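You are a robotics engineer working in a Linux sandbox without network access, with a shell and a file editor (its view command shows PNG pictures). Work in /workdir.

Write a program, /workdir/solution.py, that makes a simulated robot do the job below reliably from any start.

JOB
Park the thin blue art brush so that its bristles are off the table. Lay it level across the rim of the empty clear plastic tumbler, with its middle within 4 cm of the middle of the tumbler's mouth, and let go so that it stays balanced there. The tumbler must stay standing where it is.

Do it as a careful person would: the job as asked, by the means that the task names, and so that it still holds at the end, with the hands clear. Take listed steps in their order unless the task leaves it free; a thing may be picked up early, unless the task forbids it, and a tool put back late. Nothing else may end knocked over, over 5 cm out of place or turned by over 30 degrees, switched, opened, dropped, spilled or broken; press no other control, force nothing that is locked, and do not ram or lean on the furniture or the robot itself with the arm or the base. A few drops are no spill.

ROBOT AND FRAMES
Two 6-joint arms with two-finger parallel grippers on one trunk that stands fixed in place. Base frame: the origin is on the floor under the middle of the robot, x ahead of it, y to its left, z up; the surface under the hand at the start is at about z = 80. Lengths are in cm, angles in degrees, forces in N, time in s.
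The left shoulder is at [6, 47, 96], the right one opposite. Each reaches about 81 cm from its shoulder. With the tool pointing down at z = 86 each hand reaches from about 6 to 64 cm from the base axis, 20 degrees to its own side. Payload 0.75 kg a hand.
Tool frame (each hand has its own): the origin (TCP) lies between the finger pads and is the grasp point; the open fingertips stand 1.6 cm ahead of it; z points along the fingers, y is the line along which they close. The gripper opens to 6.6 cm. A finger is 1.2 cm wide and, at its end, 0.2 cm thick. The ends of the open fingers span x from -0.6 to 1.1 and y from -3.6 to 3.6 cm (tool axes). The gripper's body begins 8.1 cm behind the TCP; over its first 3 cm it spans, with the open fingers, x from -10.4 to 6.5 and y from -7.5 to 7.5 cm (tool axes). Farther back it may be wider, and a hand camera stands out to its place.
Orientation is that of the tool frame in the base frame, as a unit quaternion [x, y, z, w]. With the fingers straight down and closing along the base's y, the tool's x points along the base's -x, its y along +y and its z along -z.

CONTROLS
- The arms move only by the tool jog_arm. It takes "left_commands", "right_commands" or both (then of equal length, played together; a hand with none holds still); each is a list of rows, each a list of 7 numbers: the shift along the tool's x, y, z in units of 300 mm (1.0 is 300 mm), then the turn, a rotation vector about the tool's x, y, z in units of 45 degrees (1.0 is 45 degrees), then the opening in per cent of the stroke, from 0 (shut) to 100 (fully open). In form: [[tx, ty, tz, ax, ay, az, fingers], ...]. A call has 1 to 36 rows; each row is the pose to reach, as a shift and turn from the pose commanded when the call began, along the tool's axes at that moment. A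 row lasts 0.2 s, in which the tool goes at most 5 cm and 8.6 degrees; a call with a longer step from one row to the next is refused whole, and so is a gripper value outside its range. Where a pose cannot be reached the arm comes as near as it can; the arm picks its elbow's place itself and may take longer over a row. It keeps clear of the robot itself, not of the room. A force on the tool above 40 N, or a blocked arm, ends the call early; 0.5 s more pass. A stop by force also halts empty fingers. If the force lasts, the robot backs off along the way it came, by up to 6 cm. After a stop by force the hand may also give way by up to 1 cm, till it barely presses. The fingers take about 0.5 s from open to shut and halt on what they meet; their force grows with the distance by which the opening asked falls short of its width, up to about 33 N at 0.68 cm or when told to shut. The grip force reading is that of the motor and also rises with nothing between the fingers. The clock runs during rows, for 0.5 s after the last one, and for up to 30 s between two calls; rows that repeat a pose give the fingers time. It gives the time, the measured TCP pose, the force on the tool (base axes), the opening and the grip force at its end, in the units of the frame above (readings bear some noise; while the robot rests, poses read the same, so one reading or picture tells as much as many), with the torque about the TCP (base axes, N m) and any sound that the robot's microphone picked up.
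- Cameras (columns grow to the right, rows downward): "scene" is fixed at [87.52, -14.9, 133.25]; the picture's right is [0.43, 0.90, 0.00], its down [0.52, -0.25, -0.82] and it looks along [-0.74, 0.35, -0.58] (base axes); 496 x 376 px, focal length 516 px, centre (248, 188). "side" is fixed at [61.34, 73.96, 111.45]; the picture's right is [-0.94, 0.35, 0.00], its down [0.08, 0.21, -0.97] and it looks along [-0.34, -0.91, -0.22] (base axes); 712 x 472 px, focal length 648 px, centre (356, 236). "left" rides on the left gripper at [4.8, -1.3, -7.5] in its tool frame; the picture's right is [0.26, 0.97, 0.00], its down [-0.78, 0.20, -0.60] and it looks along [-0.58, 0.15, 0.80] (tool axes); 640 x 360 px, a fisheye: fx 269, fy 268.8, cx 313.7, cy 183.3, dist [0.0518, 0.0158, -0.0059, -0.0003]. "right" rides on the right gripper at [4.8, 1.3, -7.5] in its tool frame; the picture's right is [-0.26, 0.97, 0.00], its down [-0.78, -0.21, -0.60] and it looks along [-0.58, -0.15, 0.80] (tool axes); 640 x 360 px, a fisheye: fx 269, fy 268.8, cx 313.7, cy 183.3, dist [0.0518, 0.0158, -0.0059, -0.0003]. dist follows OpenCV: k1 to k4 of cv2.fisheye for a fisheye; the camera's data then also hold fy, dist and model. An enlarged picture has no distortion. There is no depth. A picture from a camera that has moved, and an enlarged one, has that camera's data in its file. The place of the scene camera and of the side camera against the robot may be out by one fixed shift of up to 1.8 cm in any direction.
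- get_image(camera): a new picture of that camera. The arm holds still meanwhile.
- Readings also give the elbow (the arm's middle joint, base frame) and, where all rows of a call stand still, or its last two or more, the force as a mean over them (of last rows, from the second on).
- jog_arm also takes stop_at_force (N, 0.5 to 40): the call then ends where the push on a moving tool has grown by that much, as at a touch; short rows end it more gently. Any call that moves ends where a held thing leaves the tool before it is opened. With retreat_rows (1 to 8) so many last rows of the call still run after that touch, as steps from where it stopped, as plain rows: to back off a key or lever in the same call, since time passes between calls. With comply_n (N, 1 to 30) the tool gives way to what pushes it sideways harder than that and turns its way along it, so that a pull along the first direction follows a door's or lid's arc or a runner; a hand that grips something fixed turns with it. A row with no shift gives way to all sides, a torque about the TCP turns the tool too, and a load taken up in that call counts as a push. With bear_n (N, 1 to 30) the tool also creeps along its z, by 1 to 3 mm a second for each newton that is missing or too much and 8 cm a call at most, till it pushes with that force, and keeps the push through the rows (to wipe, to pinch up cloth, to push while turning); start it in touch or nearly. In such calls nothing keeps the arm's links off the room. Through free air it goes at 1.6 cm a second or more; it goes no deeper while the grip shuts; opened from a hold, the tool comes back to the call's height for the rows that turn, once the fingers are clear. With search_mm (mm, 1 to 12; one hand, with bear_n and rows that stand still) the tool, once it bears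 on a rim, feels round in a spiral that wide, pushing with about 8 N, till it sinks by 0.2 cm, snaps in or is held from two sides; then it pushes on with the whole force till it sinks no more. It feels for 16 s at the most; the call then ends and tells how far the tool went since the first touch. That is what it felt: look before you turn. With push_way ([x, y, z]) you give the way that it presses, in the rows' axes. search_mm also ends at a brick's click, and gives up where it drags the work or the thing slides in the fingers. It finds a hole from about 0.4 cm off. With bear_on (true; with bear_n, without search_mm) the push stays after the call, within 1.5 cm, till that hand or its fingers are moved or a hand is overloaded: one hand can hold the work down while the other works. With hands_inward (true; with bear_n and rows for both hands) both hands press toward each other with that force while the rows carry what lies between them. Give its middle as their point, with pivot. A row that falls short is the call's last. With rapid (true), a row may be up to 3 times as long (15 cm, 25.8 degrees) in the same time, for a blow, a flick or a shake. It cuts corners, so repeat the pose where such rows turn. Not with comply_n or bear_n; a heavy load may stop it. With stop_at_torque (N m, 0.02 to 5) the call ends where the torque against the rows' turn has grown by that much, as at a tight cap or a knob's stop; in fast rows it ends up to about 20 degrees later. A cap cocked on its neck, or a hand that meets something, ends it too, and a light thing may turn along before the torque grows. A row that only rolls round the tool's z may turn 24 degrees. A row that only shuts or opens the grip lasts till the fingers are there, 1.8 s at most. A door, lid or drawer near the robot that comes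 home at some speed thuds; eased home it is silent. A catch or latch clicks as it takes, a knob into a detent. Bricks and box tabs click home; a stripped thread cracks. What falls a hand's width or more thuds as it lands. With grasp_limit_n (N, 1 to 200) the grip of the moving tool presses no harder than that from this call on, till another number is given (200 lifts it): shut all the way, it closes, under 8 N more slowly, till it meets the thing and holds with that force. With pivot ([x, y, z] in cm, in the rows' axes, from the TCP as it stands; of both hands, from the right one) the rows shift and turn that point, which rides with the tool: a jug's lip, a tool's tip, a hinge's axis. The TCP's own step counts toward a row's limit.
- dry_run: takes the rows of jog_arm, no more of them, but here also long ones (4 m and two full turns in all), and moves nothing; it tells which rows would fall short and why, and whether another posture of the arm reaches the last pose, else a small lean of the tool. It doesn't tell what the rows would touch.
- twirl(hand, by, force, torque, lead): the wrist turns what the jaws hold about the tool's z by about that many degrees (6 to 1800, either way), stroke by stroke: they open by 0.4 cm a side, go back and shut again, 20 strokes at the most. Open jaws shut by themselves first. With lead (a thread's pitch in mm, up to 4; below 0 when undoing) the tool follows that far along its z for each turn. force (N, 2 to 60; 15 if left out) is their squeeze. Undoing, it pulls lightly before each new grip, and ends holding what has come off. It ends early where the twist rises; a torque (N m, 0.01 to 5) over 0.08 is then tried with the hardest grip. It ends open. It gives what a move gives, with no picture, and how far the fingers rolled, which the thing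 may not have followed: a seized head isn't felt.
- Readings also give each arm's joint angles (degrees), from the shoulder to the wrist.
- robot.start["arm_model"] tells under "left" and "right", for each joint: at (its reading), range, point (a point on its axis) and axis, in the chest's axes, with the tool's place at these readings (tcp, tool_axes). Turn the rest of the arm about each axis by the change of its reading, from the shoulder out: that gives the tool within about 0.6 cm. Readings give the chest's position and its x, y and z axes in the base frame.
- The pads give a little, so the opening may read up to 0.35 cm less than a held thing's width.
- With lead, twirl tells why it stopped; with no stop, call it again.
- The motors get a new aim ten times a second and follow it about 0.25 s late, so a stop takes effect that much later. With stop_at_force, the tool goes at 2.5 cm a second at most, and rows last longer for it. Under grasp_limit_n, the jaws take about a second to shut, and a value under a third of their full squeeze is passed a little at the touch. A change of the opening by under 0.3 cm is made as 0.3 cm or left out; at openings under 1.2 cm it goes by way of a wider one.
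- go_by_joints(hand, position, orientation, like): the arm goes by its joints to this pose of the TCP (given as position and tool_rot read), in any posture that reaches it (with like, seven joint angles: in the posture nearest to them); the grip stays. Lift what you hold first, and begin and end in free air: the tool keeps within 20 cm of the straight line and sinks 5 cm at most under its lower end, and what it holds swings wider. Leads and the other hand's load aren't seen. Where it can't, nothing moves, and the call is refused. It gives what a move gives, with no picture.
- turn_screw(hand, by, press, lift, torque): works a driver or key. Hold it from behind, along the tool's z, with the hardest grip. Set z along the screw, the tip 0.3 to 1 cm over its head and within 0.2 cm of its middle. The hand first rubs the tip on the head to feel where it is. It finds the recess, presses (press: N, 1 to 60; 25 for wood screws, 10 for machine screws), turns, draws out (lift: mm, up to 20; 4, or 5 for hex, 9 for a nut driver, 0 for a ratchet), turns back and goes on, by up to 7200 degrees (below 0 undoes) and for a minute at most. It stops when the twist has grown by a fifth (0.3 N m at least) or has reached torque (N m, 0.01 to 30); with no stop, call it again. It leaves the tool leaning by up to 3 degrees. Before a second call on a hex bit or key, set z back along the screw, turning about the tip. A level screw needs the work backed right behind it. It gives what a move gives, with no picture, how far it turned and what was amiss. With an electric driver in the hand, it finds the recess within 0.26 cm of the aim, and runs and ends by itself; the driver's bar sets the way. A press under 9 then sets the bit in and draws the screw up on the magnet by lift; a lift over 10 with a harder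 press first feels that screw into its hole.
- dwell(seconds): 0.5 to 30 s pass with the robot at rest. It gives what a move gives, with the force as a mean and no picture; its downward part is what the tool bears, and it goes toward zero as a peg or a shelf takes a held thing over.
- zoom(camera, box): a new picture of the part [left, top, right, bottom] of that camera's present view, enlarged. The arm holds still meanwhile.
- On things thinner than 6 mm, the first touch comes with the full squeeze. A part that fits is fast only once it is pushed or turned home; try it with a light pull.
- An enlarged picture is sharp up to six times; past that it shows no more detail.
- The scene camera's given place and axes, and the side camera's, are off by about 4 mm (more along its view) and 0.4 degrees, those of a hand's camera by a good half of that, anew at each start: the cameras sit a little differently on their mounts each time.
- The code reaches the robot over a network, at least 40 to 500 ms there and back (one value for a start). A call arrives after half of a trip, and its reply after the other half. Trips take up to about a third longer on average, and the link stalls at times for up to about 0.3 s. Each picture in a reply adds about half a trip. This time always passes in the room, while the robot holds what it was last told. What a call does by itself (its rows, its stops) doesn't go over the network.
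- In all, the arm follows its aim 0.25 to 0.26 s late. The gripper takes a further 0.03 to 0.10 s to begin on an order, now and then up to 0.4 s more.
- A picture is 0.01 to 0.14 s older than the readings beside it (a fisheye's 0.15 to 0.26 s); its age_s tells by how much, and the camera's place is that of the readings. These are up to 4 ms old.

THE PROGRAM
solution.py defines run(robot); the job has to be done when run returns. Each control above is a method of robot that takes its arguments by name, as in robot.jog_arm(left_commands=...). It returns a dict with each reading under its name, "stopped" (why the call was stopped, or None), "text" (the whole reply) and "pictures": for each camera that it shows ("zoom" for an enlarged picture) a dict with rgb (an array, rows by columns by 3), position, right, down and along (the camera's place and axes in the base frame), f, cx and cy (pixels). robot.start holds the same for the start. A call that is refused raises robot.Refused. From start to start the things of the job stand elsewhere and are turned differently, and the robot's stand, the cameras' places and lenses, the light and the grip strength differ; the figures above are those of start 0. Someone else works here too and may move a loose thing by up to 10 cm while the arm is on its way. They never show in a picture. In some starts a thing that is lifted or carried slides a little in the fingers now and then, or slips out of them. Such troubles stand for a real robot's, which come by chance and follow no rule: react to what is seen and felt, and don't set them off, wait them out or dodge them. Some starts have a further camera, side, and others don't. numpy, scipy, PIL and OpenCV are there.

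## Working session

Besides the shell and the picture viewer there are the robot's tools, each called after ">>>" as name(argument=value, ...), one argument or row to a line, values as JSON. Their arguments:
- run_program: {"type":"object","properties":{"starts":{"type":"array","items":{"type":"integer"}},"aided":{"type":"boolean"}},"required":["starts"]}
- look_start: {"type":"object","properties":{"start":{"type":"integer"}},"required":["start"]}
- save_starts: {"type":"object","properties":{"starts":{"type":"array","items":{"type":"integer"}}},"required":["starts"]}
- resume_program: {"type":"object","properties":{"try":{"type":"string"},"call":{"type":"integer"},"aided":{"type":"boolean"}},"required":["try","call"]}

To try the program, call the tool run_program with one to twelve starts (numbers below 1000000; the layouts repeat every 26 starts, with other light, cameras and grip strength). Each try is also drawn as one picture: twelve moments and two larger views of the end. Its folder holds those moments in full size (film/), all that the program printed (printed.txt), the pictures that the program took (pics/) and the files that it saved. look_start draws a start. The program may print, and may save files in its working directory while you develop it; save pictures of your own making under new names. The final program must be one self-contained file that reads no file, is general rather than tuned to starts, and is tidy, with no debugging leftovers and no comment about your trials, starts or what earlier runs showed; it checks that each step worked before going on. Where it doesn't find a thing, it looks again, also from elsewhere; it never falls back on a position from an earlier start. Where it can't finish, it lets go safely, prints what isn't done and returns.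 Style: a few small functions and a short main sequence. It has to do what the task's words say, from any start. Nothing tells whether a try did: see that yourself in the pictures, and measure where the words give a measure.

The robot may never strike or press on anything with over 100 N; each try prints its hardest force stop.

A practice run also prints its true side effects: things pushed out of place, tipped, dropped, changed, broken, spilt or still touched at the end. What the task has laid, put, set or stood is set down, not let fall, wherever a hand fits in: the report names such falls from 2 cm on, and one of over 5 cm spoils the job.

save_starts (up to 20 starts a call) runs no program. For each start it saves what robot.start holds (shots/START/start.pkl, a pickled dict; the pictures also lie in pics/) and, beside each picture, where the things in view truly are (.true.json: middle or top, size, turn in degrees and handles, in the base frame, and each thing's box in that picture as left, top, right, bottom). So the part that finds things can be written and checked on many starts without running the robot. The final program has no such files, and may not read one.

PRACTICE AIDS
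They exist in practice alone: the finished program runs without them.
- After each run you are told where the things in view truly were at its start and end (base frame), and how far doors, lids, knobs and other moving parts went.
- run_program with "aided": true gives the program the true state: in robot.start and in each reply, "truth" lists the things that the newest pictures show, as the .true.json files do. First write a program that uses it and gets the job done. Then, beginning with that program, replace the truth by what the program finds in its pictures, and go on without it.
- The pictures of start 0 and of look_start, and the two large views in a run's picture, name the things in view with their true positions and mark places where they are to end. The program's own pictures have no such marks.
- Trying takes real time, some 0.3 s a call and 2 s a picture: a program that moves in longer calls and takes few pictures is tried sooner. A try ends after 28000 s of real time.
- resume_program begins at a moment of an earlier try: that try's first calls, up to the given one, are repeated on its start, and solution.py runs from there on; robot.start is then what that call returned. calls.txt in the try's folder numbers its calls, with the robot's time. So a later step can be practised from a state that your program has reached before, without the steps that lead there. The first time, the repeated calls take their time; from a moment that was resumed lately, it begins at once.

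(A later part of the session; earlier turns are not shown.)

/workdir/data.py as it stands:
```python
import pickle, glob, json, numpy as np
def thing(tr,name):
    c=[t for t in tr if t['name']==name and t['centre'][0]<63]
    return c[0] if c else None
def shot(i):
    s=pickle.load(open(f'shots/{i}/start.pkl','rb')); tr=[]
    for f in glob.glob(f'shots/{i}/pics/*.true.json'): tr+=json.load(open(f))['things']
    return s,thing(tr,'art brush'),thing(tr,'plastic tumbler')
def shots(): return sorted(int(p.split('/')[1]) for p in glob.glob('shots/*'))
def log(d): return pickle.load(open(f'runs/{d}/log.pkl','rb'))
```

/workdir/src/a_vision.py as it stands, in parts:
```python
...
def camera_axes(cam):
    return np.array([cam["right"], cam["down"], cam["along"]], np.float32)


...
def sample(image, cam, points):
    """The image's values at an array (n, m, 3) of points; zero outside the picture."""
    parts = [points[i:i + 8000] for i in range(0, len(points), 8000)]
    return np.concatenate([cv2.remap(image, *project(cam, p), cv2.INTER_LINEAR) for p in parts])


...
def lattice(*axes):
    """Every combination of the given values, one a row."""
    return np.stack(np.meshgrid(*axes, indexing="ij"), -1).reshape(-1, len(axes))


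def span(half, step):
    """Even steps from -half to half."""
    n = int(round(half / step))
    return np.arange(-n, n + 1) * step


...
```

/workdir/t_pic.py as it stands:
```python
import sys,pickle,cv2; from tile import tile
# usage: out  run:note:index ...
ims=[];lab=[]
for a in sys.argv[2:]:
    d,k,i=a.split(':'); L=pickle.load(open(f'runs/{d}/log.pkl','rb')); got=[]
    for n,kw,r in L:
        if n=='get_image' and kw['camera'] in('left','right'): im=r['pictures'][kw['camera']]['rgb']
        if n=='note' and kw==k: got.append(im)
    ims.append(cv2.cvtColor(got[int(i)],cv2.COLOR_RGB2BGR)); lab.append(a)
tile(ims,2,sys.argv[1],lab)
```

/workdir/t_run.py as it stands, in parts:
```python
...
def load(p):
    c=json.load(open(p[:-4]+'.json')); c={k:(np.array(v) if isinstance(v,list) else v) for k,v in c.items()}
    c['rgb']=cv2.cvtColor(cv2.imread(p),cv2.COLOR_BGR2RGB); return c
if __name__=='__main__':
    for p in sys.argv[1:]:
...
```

```bash
cd /workdir && python3 rep.py 023; cut -c1-230 runs/023_start136/out.txt
```

```text
023_start126 off 0.6 z 87.7 Tmove 0.0 t119 surv 2 high 2 grasp 2 carry 1 lay 6 rests 2 G 0 0,0 0 C -24 0 Tmin 0.60 | Done: the brush lies across th
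023_start132 off 0.7 z 87.7 Tmove 0.0 t70 surv 1 high 1 grasp 1 carry 1 lay 4 rests 2 G 0 0 C 0 -0 Tmin 0.47 | Done: the brush lies across th
023_start136 off 1.3 z 87.7 Tmove 0.2 t71 surv 1 high 1 grasp 1 carry 1 lay 8 rests 2 G 0 0 C -20 0 Tmin 0.49 | Done: the brush lies across th stopped in row 1 (left hand): the held thing left the tool; the comman
023_start144 off 0.6 z 87.7 Tmove 0.0 t112 surv 3 high 2 grasp 2 carry 1 lay 6 rests 2 G 0 15,0 0 C 20 -0 Tmin 0.64 | Done: the brush lies across th
023_start146 off 0.6 z 87.6 Tmove 0.0 t116 surv 5 high 2 grasp 2 carry 1 lay 5 rests 2 G -5 0,0 0 C -6 0 Tmin 0.53 | Done: the brush lies across th
023_start147 off 0.9 z 87.7 Tmove 0.1 t74 surv 1 high 1 grasp 1 carry 1 lay 5 rests 2 G -15 10 C 0 10 Tmin 0.56 | Done: the brush lies across th
023_start150 off 0.9 z 87.7 Tmove 0.1 t164 surv 10 high 2 grasp 2 carry 1 lay 5 rests 6 G -15 5,0 0 C -24 0 Tmin 0.61 | Done: the brush lies across th
023_start171 off 1.1 z 87.7 Tmove 0.1 t78 surv 1 high 1 grasp 1 carry 1 lay 8 rests 2 G 5 -10 C 6 -10 Tmin 0.60 | Done: the brush lies across th
023_start174 off 0.6 z 87.7 Tmove 0.0 t164 surv 12 high 2 grasp 2 carry 1 lay 8 rests 2 G 0 0,-5 -5 C -21 -5 Tmin 0.73 | Done: the brush lies across th
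023_start189 off 0.4 z 87.7 Tmove 0.0 t104 surv 2 high 2 grasp 2 carry 1 lay 6 rests 2 G 0 0,0 0 C 0 -0 Tmin 0.63 | Done: the brush lies across th
023_start192 off 0.2 z 87.7 Tmove 0.0 t112 surv 2 high 2 grasp 2 carry 1 lay 6 rests 2 G 0 0,0 -5 C -12 -5 Tmin 0.63 | Done: the brush lies across th
023_start404 off 0.8 z 87.7 Tmove 0.0 t76 surv 1 high 1 grasp 1 carry 1 lay 6 rests 2 G -5 10 C -2 10 Tmin 0.33 | Done: the brush lies across th
  img scene art [34.5, 5.7, 80.5] y55.0 z[80.0, 81.0] pla [52.4, 5.8, 83.6] y6.0 z[80.0, 87.3]
  # survey ([34.44 5.76 80.45] [0.54 0.84 0.00] 10.19) ([52.49 6.24 87.19] [0.00 0.00 1.00] 1.00)
r t6.5 n11 [24.38, -39.89, 105.0] gap 6.61 F[8.6, 4.3, 3.7] j7 20.8   
l t8.7 n8 [33.78, 4.8, 96.9] gap 6.61 F[-12.8, 21.5, -7.6] j7 113.2   
  img left art [34.5, 5.7, 80.5] y55.0 z[80.0, 81.0] pla [52.4, 5.8, 83.6] y6.0 z[80.0, 87.3]
  img scene art [34.5, 5.7, 80.5] y55.0 z[80.0, 81.0] pla [52.4, 5.8, 83.6] y6.0 z[80.0, 87.3]
  img side art [34.5, 5.7, 80.5] y55.0 z[80.0, 81.0] pla [52.4, 5.8, 83.6] y6.0 z[80.0, 87.3]
  # high ([34.07 4.09 80.45] [0.54 0.84 0.00] 7.31) ([52.49 6.24 87.19] [0.00 0.00 1.00] 1.00)
  # grasp ([34.34 4.51 80.45] [57.00 0.00 0.00] 6.45 0.00)
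l t13.4 n1 [34.3, 4.59, 96.87] gap 3.0 F[-13.5, 20.5, -7.4] j7 113.4   
l t14.8 n4 [34.57, 4.44, 86.59] gap 3.0 F[3.2, -4.7, 6.3] j7 113.3   
  img left art [34.5, 5.7, 80.5] y55.0 z[80.0, 81.0] pla [52.4, 5.8, 83.6] y6.0 z[80.0, 87.3]
  # low ([34.07 4.54 80.45] [0.54 0.84 0.00] 7.19)
l t22.1 n4 [34.2, 4.63, 82.94] gap 3.0 F[3.6, -3.6, 6.5] j7 113.5   
l t23.9 n6 [34.27, 4.57, 81.79] gap 2.91 F[4.4, -4.7, 16.1] j7 113.6 bear  
l t25.7 n6 [34.24, 4.59, 81.8] gap 2.94 F[2.0, -2.1, 9.5] j7 113.6 bear  
  img left art [34.5, 5.7, 80.5] y55.0 z[80.0, 81.0] pla [52.4, 5.8, 83.6] y6.0 z[80.0, 87.3]
  # down ([34.30 5.13 80.45] [0.54 0.84 0.00] 6.77) [-0.28 0.18 0.00]
l t32.2 n4 [34.38, 4.47, 81.8] gap 1.46 F[-2.6, 5.2, 3.0] j7 113.9   
l t34.0 n6 [34.4, 4.46, 81.79] gap 1.43 F[-1.2, 4.0, 10.6] j7 113.9 bear  
l t35.8 n4 [34.49, 4.4, 81.79] gap 0.67 F[3.2, -4.5, 10.5] j7 113.7   
  img left art [35.1, 5.3, 80.5] y54.0 z[80.0, 81.0] pla [52.4, 5.8, 83.6] y6.0 z[80.0, 87.3]
  # closed (-0.01 -0.00) (-1.38 4.12) 0.82
l t39.2 n10 [33.83, 5.08, 92.25] gap 0.67 F[-1.3, 3.6, -8.5] j7 113.8   
l t40.0 n1 [33.87, 5.07, 92.68] gap 0.67 F[-2.4, 4.4, -9.9] j7 113.8   
  # carry [53.74 -19.50 0.00] (-1.38 4.12)
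l t42.1 n7 [51.88, 6.4, 94.5] gap 0.67 F[-21.6, 19.2, -4.1] j7 96.2   
  img left art [52.8, 6.5, 92.0] y38.0 z[85.6, 98.3] pla [52.4, 5.8, 83.6] y6.0 z[80.0, 87.3]
  # lay ([52.94 5.04 87.62] [-0.01 0.06 1.00] 0.75) 5.13 [0.20 1.78 -0.11] -1.37 (-0.54 3.87) 0.12
l t44.0 n3 [51.98, 4.8, 92.7] gap 0.67 F[-21.7, 23.7, -3.8] j7 98.4   
  img left art [52.9, 5.0, 90.2] y39.0 z[84.0, 96.4] pla [52.4, 5.8, 83.6] y6.0 z[80.0, 87.3]
  # lay ([52.47 5.12 87.44] [-0.01 0.06 1.00] 0.62) 3.42 [0.71 0.29 -0.01] -0.29 (1.37 4.12) 0.15
l t45.6 n1 [51.47, 4.41, 91.91] gap 0.67 F[16.1, -16.0, 4.9] j7 99.3   
  img left art [52.4, 4.7, 89.5] y41.0 z[84.8, 94.2] pla [52.2, 5.8, 83.6] y9.0 z[80.0, 87.3]
  # lay ([52.19 5.19 87.35] [-0.01 0.06 1.00] 0.57) 2.65 [0.47 -0.15 0.01] 0.17 (0.73 4.12) 0.14
l t47.9 n5 [51.43, 4.39, 90.3] gap 0.67 F[14.7, -14.6, 4.9] j7 99.6   
  img left art [52.4, 4.8, 88.3] y46.0 z[86.1, 90.4] pla [52.3, 5.9, 83.7] y15.0 z[79.9, 87.5]
  # lay ([52.34 5.49 87.54] [0.00 0.09 1.00] 0.59) 0.89 [0.24 -0.40 0.03] 1.64 (-1.47 18.25) 0.56
l t50.2 n3 [51.4, 4.38, 89.61] gap 0.62 F[2.5, -1.8, 3.1] j7 99.9   
  img left art [52.3, 4.9, 87.7] y50.0 z[86.9, 88.5] pla [52.4, 5.9, 83.6] y23.0 z[80.0, 87.3]
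  # lay ([52.39 5.44 87.46] [-0.00 0.06 1.00] 0.53) 0.28 [0.17 -0.28 0.02] 0.27 (-1.24 9.75) 0.84
l t51.8 n1 [51.41, 4.33, 89.64] gap 0.59 F[11.1, -9.9, 4.9] j7 99.9   
  img left art [52.3, 4.8, 87.7] y50.0 z[86.9, 88.5] pla [52.4, 5.9, 83.6] y23.0 z[80.0, 87.3]
  # lay ([52.39 5.44 87.50] [-0.01 0.06 1.00] 0.52) 0.28 [0.20 -0.34 0.02] 0.44 (-1.38 10.62) 0.85
l t53.3 n1 [51.32, 4.23, 89.67] gap 0.59 F[1.7, -2.3, 6.1] j7 99.9   
  img left art [52.3, 4.7, 87.7] y50.0 z[86.9, 88.5] pla [52.4, 5.9, 83.6] y23.0 z[80.0, 87.3]
  # lay ([52.39 5.44 87.50] [-0.01 0.06 1.00] 0.49) 0.29 [0.13 -0.46 0.03] 0.17 (-1.28 9.87) 0.84
l t55.0 n1 [51.23, 4.17, 89.52] gap 0.0 F[-12.6, 11.2, -3.1] j7 99.9  stopped in row 1 (left hand): the held thing left the tool; the commanded pose is now the  
  img left art [52.4, 4.5, 87.4] y50.0 z[86.7, 88.1] pla [52.5, 5.9, 83.6] y24.0 z[79.8, 87.3]
  # lay ([52.51 5.40 87.27] [0.00 0.03 1.00] 0.50) 0.39 [-0.09 -0.41 0.01] -1.02 (-1.38 4.12) 0.01
l t57.1 n4 [51.2, 4.27, 93.75] gap 0.0 F[-13.9, 12.7, -8.2] j7 99.2   
l t59.7 n9 [51.29, 4.31, 94.05] gap 3.56 F[-13.2, 13.1, -6.6] j7 99.3   
  img left art [52.3, 4.7, 87.7] y50.0 z[86.9, 88.4] pla [52.4, 6.0, 83.6] y24.0 z[80.0, 87.3]
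  # opened 12
l t61.3 n4 [48.39, 8.7, 100.47] gap 6.55 F[20.2, -19.8, 4.9] j7 97.9   
  img left art [52.3, 4.7, 87.7] y50.0 z[86.9, 88.4] pla [52.4, 6.0, 83.6] y24.0 z[80.0, 87.3]
  # rests ([52.62 5.19 87.88] [-0.00 0.05 1.00] 0.90) ([52.59 3.67 88.33] [0.59 0.81 0.00] 5.20) [-0.03 -1.53 0.45]
l t70.7 n14 [24.28, 40.01, 105.09] gap 6.55 F[9.8, -4.4, 5.4] j7 20.0   
  img scene art [52.3, 4.7, 87.7] y50.0 z[86.9, 88.4] pla [52.4, 6.0, 83.6] y24.0 z[80.0, 87.3]
  # rests ([52.49 6.47 87.11] [0.00 0.00 1.00] 0.96) ([52.38 4.95 87.56] [0.63 0.78 0.00] 11.49) [-0.11 -1.52 0.45]
```

View /workdir/runs/023_start136/film.png

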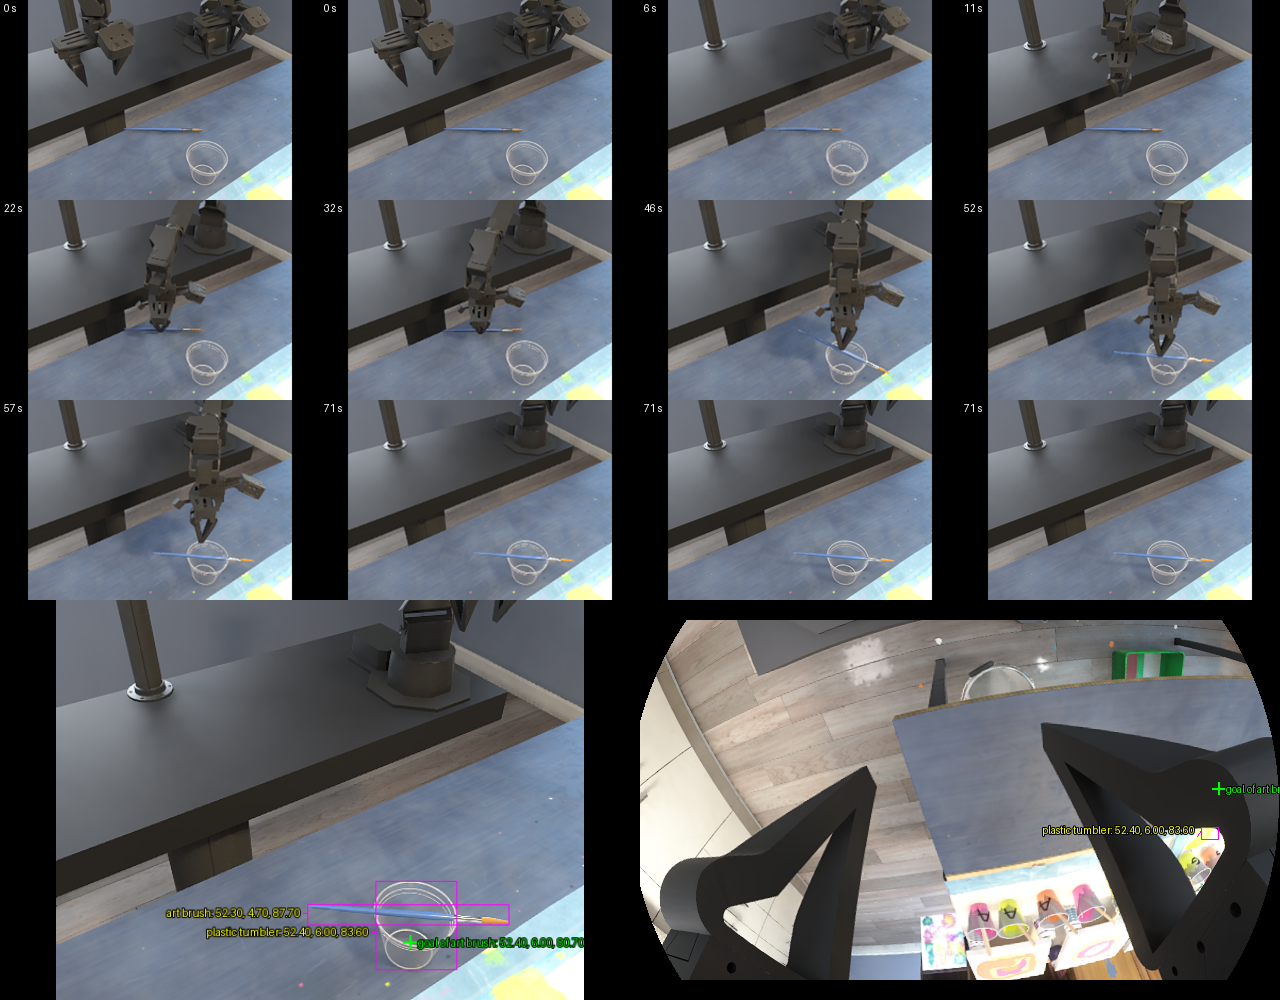

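```bash
cd /workdir && cat > t_dip.py <<'E'
import glob,re,pickle,numpy as np
from data import thing
rows=[]
for d in sorted(glob.glob('runs/0*_start*')):
    if int(d[5:8])<9: continue
    try: L=pickle.load(open(d+'/log.pkl','rb'))
    except Exception: continue
    o=[]
    for n,k,r in L:
        if n=='get_image' and k['camera'] in('left','right'): last=r
        if n=='note' and k=='lay' and 'truth' in last:
            b=thing(last['truth'],'art brush')
            m=re.search(r'\(([-\d.]+) ([-\d.]+)\) ([-\d.]+)\)$',r)
            if b and m:
                ext=b['foot_top_z'][1]-b['foot_top_z'][0]
                o.append((np.degrees(np.arcsin(min(1,max(ext-0.9,0)/22.6))),float(m.group(3)),float(m.group(2)),b['centre'][2]))
    if o: rows.append((d,o))
print(len(rows))
for d,o in rows:
    if max(x[0] for x in o)>7 or min(x[1] for x in o)<0.62:
        print(d[5:],' '.join(f'{a:.0f}°/{s:.2f}' for a,s,dp,z in o[:10]))
E
python3 t_dip.py; python3 t_pic.py v1.png 023_start136:closed:0 023_start136:lay:0 023_start136:lay:1 023_start136:lay:3
```

```text
63
011_start24 2°/0.56 4°/0.53 4°/0.48 4°/0.51
011_start29 17°/0.89 6°/0.87 2°/0.90 2°/0.93 2°/0.94 2°/0.94 1°/0.94
013_start42 1°/0.23 2°/0.25 1°/0.26 1°/0.27 0°/0.26 0°/0.25 0°/0.27
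014_start45 6°/0.17 2°/0.55 2°/0.53 2°/0.62 2°/0.61 2°/0.61 2°/0.60 1°/0.57
014_start47 2°/0.67 3°/0.57 2°/0.65 2°/0.59 2°/0.47
014_start49 22°/0.72 25°/0.73 11°/0.69 5°/0.72 2°/0.75 0°/0.73 0°/0.69 0°/0.71 0°/0.69 0°/0.58
015_start51 2°/0.90 1°/-0.01
015_start54 2°/0.02 2°/0.83 3°/0.80 3°/0.77 2°/0.74
015_start56 1°/0.20 4°/0.56 3°/0.82 2°/0.83 2°/0.71 2°/0.56 1°/0.57
015_start57 2°/0.03
015_start58 4°/0.00 6°/0.98 5°/0.98 4°/0.98 4°/0.98 4°/0.98 3°/0.98 3°/0.98
015_start60 0°/-0.01 2°/0.17 3°/0.00 3°/0.17 3°/0.18 3°/0.18
016_start52 1°/0.42 1°/0.40 2°/0.40 1°/0.37 1°/0.36
016_start62 3°/0.92 2°/0.94 5°/0.92 6°/0.90 7°/0.91 8°/0.90 3°/0.91 2°/0.86
017_start87 7°/0.94 2°/0.93 1°/0.90 1°/0.90 1°/0.91 1°/0.91 1°/0.91
023_start136 31°/0.12 31°/0.15 22°/0.14 9°/0.56 2°/0.84 2°/0.85 2°/0.84 1°/0.01
023_start189 1°/0.57 2°/0.55 2°/0.56 3°/0.56 3°/0.53 3°/0.52
```

View /workdir/v1.png

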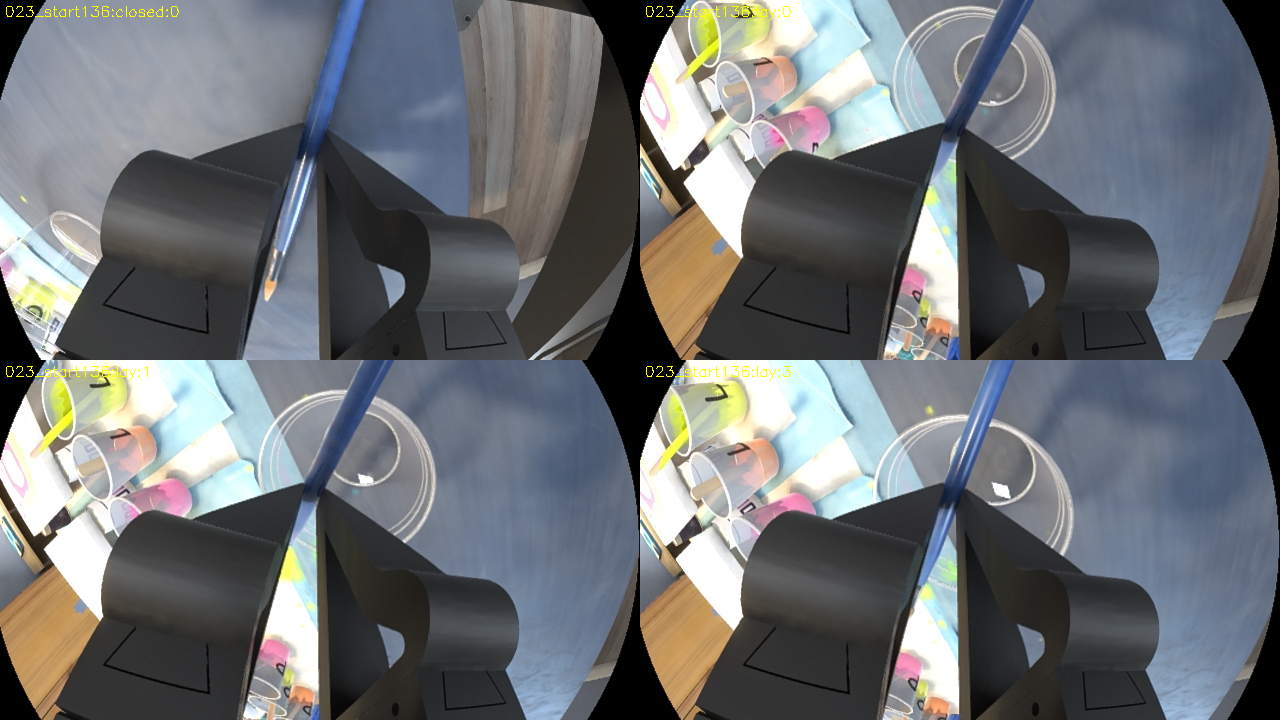

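```bash
cd /workdir && cat > t_hdip_collect.py <<'E'
import glob,re,pickle,numpy as np,sys
sys.path.insert(0,'src')
from a_vision import *
from data import thing
out=[]
for d in sorted(glob.glob('runs/0*_start*')):
    if int(d[5:8])<9: continue
    try: L=pickle.load(open(d+'/log.pkl','rb'))
    except Exception: continue
    st=L[0][2]
    for n,k,r in L:
        if n=='get_image' and k['camera'] in('left','right'): last=r; side=k['camera']
        if n=='jog_arm': J=r
        if n=='note' and k in('lay','closed') and 'truth' in last:
            b=thing(last['truth'],'art brush')
            m=re.search(r'\(([-\d.]+) ([-\d.]+)\) ([-\d.]+)\)$',r)
            if not(b and m) or not .25<J[side+'_finger_gap']<1.05: continue
            c0=st['pictures'][side]; R0=Rotation.from_quat(st[side+'_tool_rot']); p0=st[side+'_position']+R0.apply([0,0,1.15])
            cam=last['pictures'][side]
            R=Rotation.from_matrix(camera_axes(cam).T@camera_axes(c0)@R0.as_matrix()); p=cam['position']+camera_axes(cam).T@camera_axes(c0)@(p0-c0['position'])
            ext=b['foot_top_z'][1]-b['foot_top_z'][0]
            tilt=np.degrees(np.arcsin(min(1,max(ext-0.9,0)/22.6)))
            level=np.degrees(np.arctan2(R.apply([1,0,0])[2],R.apply([0,0,1])[2]*-1))
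            out.append(dict(run=d[5:],kind=k,cam=cam,R=R,p=p,tilt=tilt,level=-level,place=float(m.group(1)),dip=float(m.group(2)),score=float(m.group(3))))
pickle.dump(out,open('/tmp/held.pkl','wb')); print(len(out))
E
python3 t_hdip_collect.py
cat > t_hdip.py <<'E'
import pickle,sys,itertools
sys.path.insert(0,'src')
from a_vision import *
def handle_dip(cam, grip_point, rotation):
    r, g, b = cv2.split(cv2.GaussianBlur(cam["rgb"].astype(np.float32), (0, 0), 1.5))
    dips, across = span(50, 2), span(0.8, 0.08)
    rays = lattice(dips, np.arange(2, 4.6, 0.25), across)
    x = rays[:,1]
    points = grip_point + rotation.apply(np.c_[x, rays[:,2], -x*np.tan(np.radians(rays[:,0]))])
    blue = sample(b - np.maximum(r, g), cam, points.reshape(len(dips), -1, 3)).reshape(len(dips), -1, len(across)).mean(1)
    inside = abs(across) < 0.4
    c = blue[:, inside].mean(1) - blue[:, ~inside].mean(1)
    return dips[c.argmax()], c.max()
if __name__=='__main__':
    D=pickle.load(open('/tmp/held.pkl','rb'))
    for run,g in itertools.groupby(D,key=lambda x:x['run']):
        o=run.ljust(13)
        for x in list(g)[:7]:
            d,c=handle_dip(x['cam'],x['p'],x['R'])
            o+=f" {'C' if x['kind']=='closed' else ''}t{x['tilt']:.0f} l{x['level']:.0f} b{x['dip']:.0f} h{d:.0f}/{c:.0f}|"
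        print(o)
E
python3 t_hdip.py | cut -c1-135
```

```text
445
011_start15   Ct0 l6 b9 h-6/29| t1 l4 b9 h-10/28| t3 l6 b9 h-10/30| t1 l5 b9 h-10/31| t1 l5 b9 h-10/32| t1 l5 b9 h-10/34| t2 l6 b9 h-10
011_start16   Ct0 l0 b2 h10/29| t2 l-2 b2 h10/30| t2 l-1 b2 h10/29| t2 l-1 b2 h10/32| t2 l-1 b2 h10/33|
011_start18   Ct0 l1 b0 h14/38| t1 l-1 b2 h12/31| t1 l-1 b2 h10/33| t1 l-1 b2 h12/38|
011_start20   Ct1 l5 b10 h-6/38| t3 l5 b11 h-24/34| t2 l4 b10 h-18/32| t2 l4 b10 h-18/33|
011_start21   Ct0 l1 b1 h6/32| t2 l0 b0 h0/40| t3 l1 b0 h0/43| t2 l1 b1 h2/49| t1 l1 b4 h4/50|
011_start23   Ct0 l15 b18 h-18/30| t2 l14 b18 h-28/32| t3 l18 b18 h-30/29| t4 l19 b18 h-30/29| t4 l19 b18 h-30/29| t4 l20 b18 h-30/31| 
011_start24   Ct1 l-0 b1 h16/29| t2 l0 b2 h22/21| t4 l-2 b1 h18/22| t4 l-3 b1 h20/25| t4 l-2 b0 h20/23|
011_start25   Ct1 l0 b-0 h-16/33| t1 l-0 b1 h-16/30| t4 l2 b-0 h-16/28| t4 l2 b-0 h-16/32| t4 l2 b1 h-14/30|
011_start26   Ct1 l0 b0 h-22/38| t2 l0 b0 h-22/34| t2 l1 b0 h-26/32| t2 l1 b0 h-24/31| t2 l1 b0 h-22/30|
011_start27   Ct2 l-1 b1 h4/28| t4 l-0 b3 h14/56| t3 l1 b3 h4/30| t3 l1 b3 h4/29| t2 l1 b2 h2/30|
011_start29   Ct1 l-5 b1 h-34/35| t17 l-5 b-13 h-50/24| t6 l-17 b-13 h-50/26| t2 l-17 b-10 h-50/31| t2 l-17 b-8 h-44/31| t2 l-17 b-9 h-
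011_start30   Ct0 l-1 b0 h-40/25| t1 l0 b-2 h-50/37| t3 l3 b-3 h-50/42| t3 l3 b-2 h-50/40| t3 l3 b-3 h-50/42|
012_start40   Ct0 l15 b15 h-20/35|
013_start40   Ct0 l-0 b-2 h-34/31| Ct1 l26 b31 h0/24| t2 l25 b23 h-14/34| t2 l25 b23 h-14/40| t3 l26 b23 h-16/39| t3 l26 b23 h-16/41| t
013_start41   Ct0 l1 b-16 h-12/10| Ct2 l-24 b-20 h-36/43| t4 l-25 b-17 h-28/63| t6 l-23 b-16 h-32/42| t6 l-23 b-15 h-32/40| t5 l-23 b-1
013_start42   Ct0 l0 b-0 h-28/14| Ct1 l-26 b-25 h26/13| t1 l-25 b-25 h24/26| t2 l-25 b-25 h26/28| t1 l-25 b-25 h26/29| t1 l-26 b-25 h26
013_start43   Ct1 l-26 b-19 h-38/28| Ct1 l-15 b-15 h-20/37| t2 l-15 b-15 h-30/29| t2 l-15 b-15 h-20/31| t2 l-15 b-15 h-18/30| t2 l-15 b
013_start44   Ct0 l1 b2 h-36/21| Ct1 l-26 b-26 h-36/21| t4 l-25 b-24 h-32/30| t2 l-22 b-23 h-32/37| t1 l-22 b-23 h-32/35| t1 l-22 b-22 
013_start45   Ct3 l10 b10 h12/26|
014_start45   Ct1 l0 b0 h0/16| Ct1 l26 b25 h40/21| t6 l25 b26 h34/25| t2 l21 b25 h32/34| t2 l21 b25 h30/34| t2 l21 b26 h32/37| t2 l22 b
014_start46   Ct0 l5 b5 h-6/7| Ct1 l-26 b-27 h0/30| t2 l-25 b-27 h0/26| t2 l-24 b-26 h-2/29| t3 l-25 b-26 h-2/27| t3 l-26 b-26 h0/31| t
014_start47   Ct0 l1 b5 h12/15| Ct0 l-26 b-25 h16/9| t2 l-25 b-24 h20/18| t3 l-24 b-25 h20/18| t2 l-25 b-25 h18/20| t2 l-25 b-25 h18/20
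014_start48   Ct1 l-0 b-0 h12/10|
014_start49   Ct0 l-16 b-21 h-50/13| Ct3 l-26 b-17 h0/45| t22 l-23 b-22 h-2/25| t25 l-19 b-25 h-6/25| t11 l-19 b-24 h-4/30| t5 l-20 b-1
014_start50   Ct0 l0 b-0 h6/10| Ct2 l-25 b-23 h-50/33| t3 l-26 b-23 h-50/17| t3 l-21 b-23 h-50/23| t3 l-21 b-23 h-50/10| t2 l-21 b-23 h
015_start51   Ct2 l11 b11 h-14/32| t2 l10 b11 h-16/39|
015_start53   Ct1 l-1 b0 h6/23| t3 l-0 b1 h-6/33| t2 l1 b2 h-6/28| t2 l1 b2 h-4/29| t2 l1 b2 h-6/30| t1 l1 b2 h-6/29| Ct1 l-1 b2 h8/24|
015_start54   Ct0 l-0 b-1 h-14/26| Ct2 l-10 b-11 h-24/33| t2 l-10 b-8 h-26/31| t3 l-12 b-8 h-26/30| t3 l-13 b-9 h-26/31| t2 l-13 b-12 h
015_start55   Ct0 l-5 b-0 h-34/41| t2 l-5 b-0 h-42/32| t3 l-4 b-0 h-42/33| t3 l-4 b-1 h-44/34| t3 l-4 b-0 h-42/34| t3 l-4 b-1 h-42/33| 
015_start56   Ct0 l-11 b-6 h-24/40| Ct2 l-6 b-5 h-20/38| t4 l-6 b-4 h-16/34| t3 l-7 b-3 h-16/38| t2 l-7 b-4 h-16/38| t2 l-8 b-4 h-16/37
015_start57   Ct2 l0 b0 h-30/36|
015_start58   Ct1 l-0 b2 h-16/42| Ct4 l-15 b-14 h-32/39| t6 l-15 b-12 h-30/41| t5 l-16 b-13 h-30/44| t4 l-16 b-13 h-30/41| t4 l-16 b-13
015_start59   Ct1 l-0 b-0 h-22/39| t1 l-1 b-0 h-32/34| t1 l1 b-0 h-30/33| t1 l0 b-0 h-30/33| t1 l0 b-0 h-30/35| t1 l1 b-0 h-30/35| t2 l
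015_start60   Ct1 l-6 b-5 h24/25| Ct1 l-26 b-25 h8/31| t2 l-25 b-25 h6/25| t3 l-26 b-25 h6/23| t3 l-26 b-25 h6/24| t3 l-27 b-25 h6/25| 
016_start31   Ct1 l0 b4 h-6/37| t1 l0 b3 h-10/35| t5 l4 b3 h-10/37| t5 l5 b2 h-10/38| t4 l5 b4 h-10/39| t2 l5 b6 h-8/38|
016_start52   Ct0 l-0 b-0 h18/31| t1 l-0 b-0 h22/35| t1 l1 b-0 h22/38| t2 l1 b-0 h28/34| t1 l1 b1 h34/33| t1 l1 b-0 h34/33|
016_start57   Ct2 l-0 b0 h-28/37| t2 l-0 b-0 h-34/34| t2 l1 b0 h-34/32| t3 l1 b0 h-34/32| t3 l1 b-0 h-34/30|
016_start61   Ct1 l-1 b-0 h2/28| t4 l-0 b2 h6/39| t1 l-4 b2 h2/79| t1 l-4 b2 h2/65| t2 l-4 b1 h4/58|
016_start62   Ct1 l16 b17 h-6/37| t3 l15 b15 h-16/42| t2 l15 b17 h-16/49| t5 l18 b15 h-16/39| t6 l19 b15 h-16/46| t7 l19 b15 h-16/43| t
016_start63   Ct0 l0 b0 h6/34| t2 l-0 b0 h4/37| t2 l3 b1 h4/39| t2 l3 b2 h10/47| t3 l3 b2 h12/46|
016_start64   Ct2 l-0 b2 h14/30| t1 l0 b-0 h20/27| t5 l4 b-0 h16/28| t4 l4 b-0 h18/29| t4 l4 b3 h20/30|
016_start83   Ct2 l1 b-0 h6/31| t1 l0 b-0 h4/32| t2 l0 b-0 h4/31| t2 l1 b-0 h6/31| t2 l1 b0 h6/33|
017_start65   Ct0 l-1 b0 h0/24| t2 l-0 b0 h2/32| t1 l-1 b2 h4/30| t1 l-2 b-3 h4/32| t1 l-2 b2 h4/34|
017_start66   Ct1 l-16 b-16 h6/30| t3 l-13 b-16 h8/24| t2 l-14 b-15 h8/27| t1 l-15 b-13 h8/28| t2 l-16 b-13 h8/27| t2 l-16 b-13 h8/27|
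017_start67   Ct0 l25 b31 h-4/34| t3 l25 b28 h-20/30| t1 l22 b28 h-18/32| t1 l22 b28 h-18/33| t1 l22 b27 h-16/34| t1 l22 b28 h-16/39| t
017_start68   Ct0 l0 b3 h6/33| t2 l-1 b3 h2/31| t1 l1 b3 h2/31| t2 l2 b3 h0/31| t2 l2 b3 h0/32| t3 l2 b3 h0/31| t1 l2 b5 h2/32|
017_start69   Ct1 l-15 b-14 h2/21| t1 l-15 b-14 h-4/27| t2 l-14 b-14 h-4/29| t2 l-14 b-14 h-4/28| t3 l-13 b-14 h-4/27| t3 l-13 b-14 h-4
017_start70   Ct0 l1 b-0 h-4/29| t1 l-1 b-0 h-2/31| t1 l-0 b-0 h-2/30| t2 l-0 b-0 h-2/31| t2 l-0 b-0 h-2/31| t2 l-0 b-0 h-2/28| t1 l-0 
017_start71   Ct2 l0 b-1 h-34/34| t3 l0 b-1 h-18/40| t1 l3 b-1 h-20/37| t2 l3 b3 h-20/40| t1 l3 b-1 h-18/40|
017_start72   Ct1 l0 b6 h-18/36| t3 l-1 b5 h-26/31| t5 l0 b5 h-26/33| t5 l1 b5 h-26/33| t5 l1 b5 h-24/34| t5 l1 b5 h-24/33| t5 l1 b5 h-
017_start74   Ct2 l-0 b0 h6/22| t3 l1 b1 h8/38| t3 l-1 b1 h6/43| t2 l-1 b0 h6/41| t2 l-1 b-2 h6/44| t1 l-2 b0 h8/41|
017_start77   Ct0 l-16 b-18 h-28/38| t2 l-14 b-17 h-28/36| t2 l-16 b-17 h-26/33| t2 l-17 b-17 h-26/37| t3 l-17 b-17 h-26/34| t3 l-17 b-
017_start87   Ct1 l-1 b-2 h-24/34| t7 l-0 b-1 h-28/42| t2 l-7 b-0 h-24/105| t1 l-7 b-1 h-22/52| t1 l-7 b-1 h-18/47| t1 l-7 b-1 h-18/46|
017_start97   Ct0 l0 b0 h-6/26| t3 l0 b-1 h0/39| t2 l4 b-1 h-2/39| t2 l4 b-5 h-2/37| t2 l4 b0 h-2/44|
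023_start126  Ct1 l0 b-1 h-22/46| t1 l-0 b-1 h-24/54| t2 l0 b1 h-24/59| t2 l0 b-0 h-22/57| t2 l0 b-1 h-22/51| t2 l0 b-1 h-22/47| t2 l0 
023_start132  Ct0 l-0 b2 h-12/15| t1 l0 b3 h-8/19| t0 l0 b3 h-10/28| t1 l-1 b3 h-10/24| t1 l-1 b3 h-10/26|
023_start136  Ct0 l-0 b4 h-18/45| t31 l0 b4 h18/27| t31 l1 b4 h18/25| t22 l2 b4 h12/30| t9 l2 b18 h-4/38| t2 l2 b10 h-22/43| t2 l2 b11 
023_start144  Ct1 l0 b-0 h-2/45| t2 l-0 b-2 h0/34| t4 l4 b-3 h2/38| t3 l4 b-2 h0/36| t4 l4 b-2 h2/37| t3 l4 b-2 h2/38| t3 l4 b-2 h2/37|
023_start146  Ct1 l1 b2 h-38/27| t1 l-0 b2 h-46/33| t2 l0 b2 h-46/33| t2 l1 b2 h-46/35| t3 l1 b2 h-46/32| t3 l1 b2 h-46/35|
023_start147  Ct2 l-11 b-6 h-18/30| t2 l-10 b-2 h-30/36| t4 l-6 b-5 h-34/34| t4 l-6 b-5 h-36/30| t4 l-6 b-5 h-32/30| t1 l-6 b-2 h-28/33
023_start150  Ct2 l-1 b0 h-4/26| t3 l0 b2 h-2/45| t2 l1 b2 h-2/48| t2 l1 b2 h-2/48| t1 l1 b1 h-2/50| t1 l1 b1 h0/49|
023_start171  Ct0 l11 b14 h16/36| t1 l8 b14 h14/39| t4 l13 b14 h14/38| t4 l14 b14 h14/40| t5 l14 b14 h14/40| t5 l14 b14 h14/38| t5 l14 
023_start174  Ct1 l6 b6 h-32/42| t3 l5 b6 h-40/39| t3 l5 b6 h-42/41| t3 l5 b6 h-42/41| t3 l6 b6 h-40/40| t4 l6 b6 h-42/37| t4 l6 b6 h-4
023_start189  Ct1 l0 b-1 h-38/35| t1 l-0 b0 h-44/26| t2 l1 b-0 h-44/25| t2 l1 b0 h-46/26| t3 l1 b0 h-46/26| t3 l1 b-1 h-44/30| t3 l1 b-
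023_start192  Ct1 l6 b6 h-44/36| t4 l4 b5 h50/39| t3 l9 b6 h-48/34| t3 l9 b6 h-48/35| t3 l9 b5 h-48/35| t3 l9 b5 h-48/33| t3 l9 b6 h-48
023_start404  Ct0 l-11 b-12 h-6/40| t0 l-10 b-11 h-8/39| t1 l-10 b-11 h-8/44| t1 l-9 b-11 h-8/50| t1 l-9 b-11 h-8/45| t1 l-9 b-12 h-8/5
```

```bash
cd /workdir && cat > t_lost.py <<'E'
import pickle,itertools,numpy as np
D=pickle.load(open('/tmp/held.pkl','rb'))
rows=[]
for run,g in itertools.groupby(D,key=lambda x:x['run']):
    g=list(g); C=None
    for i,x in enumerate(g):
        if x['kind']=='closed':
            lays=list(itertools.takewhile(lambda y:y['kind']=='lay',g[i+1:]))
            if lays: rows.append((run,x['place'],x['score'],[round(y['score'],2) for y in lays[:6]],lays[0]['tilt'],lays[0]['place']-x['place'],lays[0]['dip']-x['dip']))
print('low scores')
for r in rows:
    if min(r[3])<0.6 or r[2]<0.62: print(' %s place %.1f closed %.2f lay %s tilt %.0f dplace %.1f ddip %.0f'%r)
print('tilted')
for r in sorted(rows,key=lambda r:-r[4])[:8]: print(' %s place %.1f closed %.2f lay %s tilt %.0f dplace %.1f ddip %.0f'%r)
print('place',np.percentile([r[1] for r in rows if r[0][:3] in('011','016','017','023')],[5,25,50,75,95]))
E
python3 t_lost.py; cat src/x_faults.py; grep -n "closed\|lay \|carry" runs/015_start58/out.txt | head -5 | cut -c1-200;  grep -A12 "# closed" runs/011_start29/out.txt | cut -c1-170
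```

```text
low scores
 011_start24 place -0.2 closed 0.58 lay [0.56, 0.53, 0.48, 0.51] tilt 2 dplace 0.1 ddip 1
 013_start40 place -5.0 closed 0.20 lay [0.82, 0.82, 0.85, 0.87, 0.87] tilt 2 dplace 2.1 ddip -8
 013_start42 place 3.8 closed 0.28 lay [0.23, 0.25, 0.26, 0.27, 0.26, 0.25] tilt 1 dplace -0.3 ddip 0
 013_start44 place 3.9 closed 0.42 lay [0.87, 0.88, 0.88, 0.88] tilt 4 dplace -0.2 ddip 2
 014_start45 place -2.2 closed 0.05 lay [0.17, 0.55, 0.53, 0.62, 0.61, 0.61] tilt 6 dplace 0.0 ddip 1
 014_start47 place 4.3 closed 0.66 lay [0.67, 0.57, 0.65, 0.59, 0.47] tilt 2 dplace 0.1 ddip 1
 015_start56 place 1.1 closed 0.60 lay [0.56, 0.82, 0.83, 0.71, 0.56, 0.57] tilt 4 dplace -0.5 ddip 1
 015_start60 place 3.0 closed 0.21 lay [0.17, 0.0, 0.17, 0.18, 0.18] tilt 2 dplace 0.0 ddip 0
 016_start52 place 2.3 closed 0.44 lay [0.42, 0.4, 0.4, 0.37, 0.36] tilt 1 dplace -0.1 ddip 0
 017_start67 place -1.4 closed 0.59 lay [0.68, 0.72, 0.73, 0.62, 0.77, 0.73] tilt 3 dplace 0.2 ddip -3
 023_start136 place -1.4 closed 0.82 lay [0.12, 0.15, 0.14, 0.56, 0.84, 0.85] tilt 31 dplace 0.8 ddip -0
 023_start189 place 1.0 closed 0.56 lay [0.57, 0.55, 0.56, 0.56, 0.53, 0.52] tilt 1 dplace -0.3 ddip 1
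tilted
 023_start136 place -1.4 closed 0.82 lay [0.12, 0.15, 0.14, 0.56, 0.84, 0.85] tilt 31 dplace 0.8 ddip -0
 014_start49 place 3.9 closed 0.88 lay [0.72, 0.73, 0.69, 0.72, 0.75, 0.73] tilt 22 dplace 0.3 ddip -6
 011_start29 place 2.1 closed 0.81 lay [0.89, 0.87, 0.9, 0.93, 0.94, 0.94] tilt 17 dplace 0.2 ddip -14
 017_start87 place 0.1 closed 0.83 lay [0.94, 0.93, 0.9, 0.9, 0.91, 0.91] tilt 7 dplace -0.1 ddip 2
 014_start45 place -2.2 closed 0.05 lay [0.17, 0.55, 0.53, 0.62, 0.61, 0.61] tilt 6 dplace 0.0 ddip 1
 015_start58 place 0.5 closed 0.97 lay [0.98, 0.98, 0.98, 0.98, 0.98, 0.98] tilt 6 dplace -0.2 ddip 1
 013_start41 place 1.1 closed 0.70 lay [0.73, 0.67, 0.66, 0.72, 0.62, 0.71] tilt 4 dplace -0.2 ddip 3
 015_start56 place 1.1 closed 0.60 lay [0.56, 0.82, 0.83, 0.71, 0.56, 0.57] tilt 4 dplace -0.5 ddip 1
place [-1.364  -0.29    0.23    0.5925  1.373 ]

# ---- experiment: hide the side camera and inject one fault
_job, _sight, _lower, _lay = _run, sight, lower, lay_down
_S = dict(n=0, mode=None)
def _drop(hand):
    note('fault drop'); hand.grip(3.0, 3.0, 3.0); hand.grip(0, 0, 0, 0)
def sight(hand, *a):
    _S['n'] += 1
    if (_S['mode'], _S['n']) in ((0, 1), (3, 2)): _drop(hand)
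    return _sight(hand, *a)
def lower(hand, seen):
    if _S['mode'] == 2 and _S.setdefault('l', 0) < 3:
        _S['l'] += 1; note('fault lower'); return False
    return _lower(hand, seen)
def lay_down(robot, hand, hold, tumbler):
    if _S['mode'] == 1 and not _S.get('d'):
        _S['d'] = 1
        off = (hand.point - tumbler.mouth) * [1, 1, 0]
        hand.move(np.r_[(tumbler.mouth + 5.5 * unit(off))[:2], CLEAR_Z]); _drop(hand)
    return _lay(robot, hand, hold, tumbler)
def _run(robot):
    robot.start['pictures'] = {k: v for k, v in robot.start['pictures'].items() if k != 'side'}
    _S['mode'] = int(abs(robot.start['pictures']['scene']['position'][0]) * 1000) // 10 % 4
    print('mode', _S['mode'])
    _job(robot)
22:  # closed (0.37 0.00) (-0.49 2.50) 0.97
25:  # carry [59.00 -18.00 -0.00] (-0.49 2.50)
31:  # lay ([52.32 4.09 87.35] [0.00 0.06 1.00] 0.82) 5.50 [0.60 2.11 -0.13] 0.62 (-0.49 2.50) 0.00
66:  # closed (0.92 -15.00) (0.50 -13.75) 0.97
69:  # carry [77.43 -15.00 15.00] (0.50 -13.75)
  # closed (2.71 -5.00) (2.12 0.87) 0.81
r t69.0 n10 [41.99, -0.65, 91.88] gap 0.82 F[0.2, 1.1, -8.2] j7 -23.9   
r t70.2 n1 [42.05, -0.6, 93.2] gap 0.82 F[5.0, 9.2, -2.3] j7 -24.8   
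  # carry [143.00 -6.00 5.00] (2.12 0.87)
r t73.0 n10 [48.23, -7.44, 95.18] gap 0.82 F[-18.1, -17.4, -6.6] j7 -98.0   
  img right art [49.8, -8.6, 93.3] y144.0 z[89.6, 97.1] pla [47.3, -7.7, 83.6] y-162.0 z[80.0, 87.3]
  # lay ([47.78 -8.06 86.38] [-0.04 0.06 1.00] 0.79) 6.59 [2.48 -0.95 0.17] 11.43 (2.36 -12.88) 0.89
r t76.0 n5 [45.74, -6.47, 89.98] gap 0.82 F[17.5, 21.3, 0.1] j7 -88.2   
  img right art [47.5, -8.0, 88.3] y142.0 z[86.7, 89.9] pla [47.3, -7.7, 83.6] y-162.0 z[80.0, 87.3]
  # lay ([47.71 -7.76 86.71] [-0.05 0.06 1.00] 0.69) 1.57 [-0.01 -0.19 0.01] 0.24 (2.36 -12.88) 0.87
r t78.5 n3 [45.74, -6.52, 89.3] gap 0.82 F[15.6, 18.9, 0.2] j7 -87.7   
  img right art [47.5, -8.1, 87.8] y142.0 z[86.9, 88.7] pla [47.3, -7.7, 83.7] y-162.0 z[80.0, 87.3]
  # lay ([47.74 -7.69 86.79] [-0.04 0.05 1.00] 0.68) 0.84 [-0.10 -0.25 0.01] -0.29 (2.37 -10.38) 0.90
```

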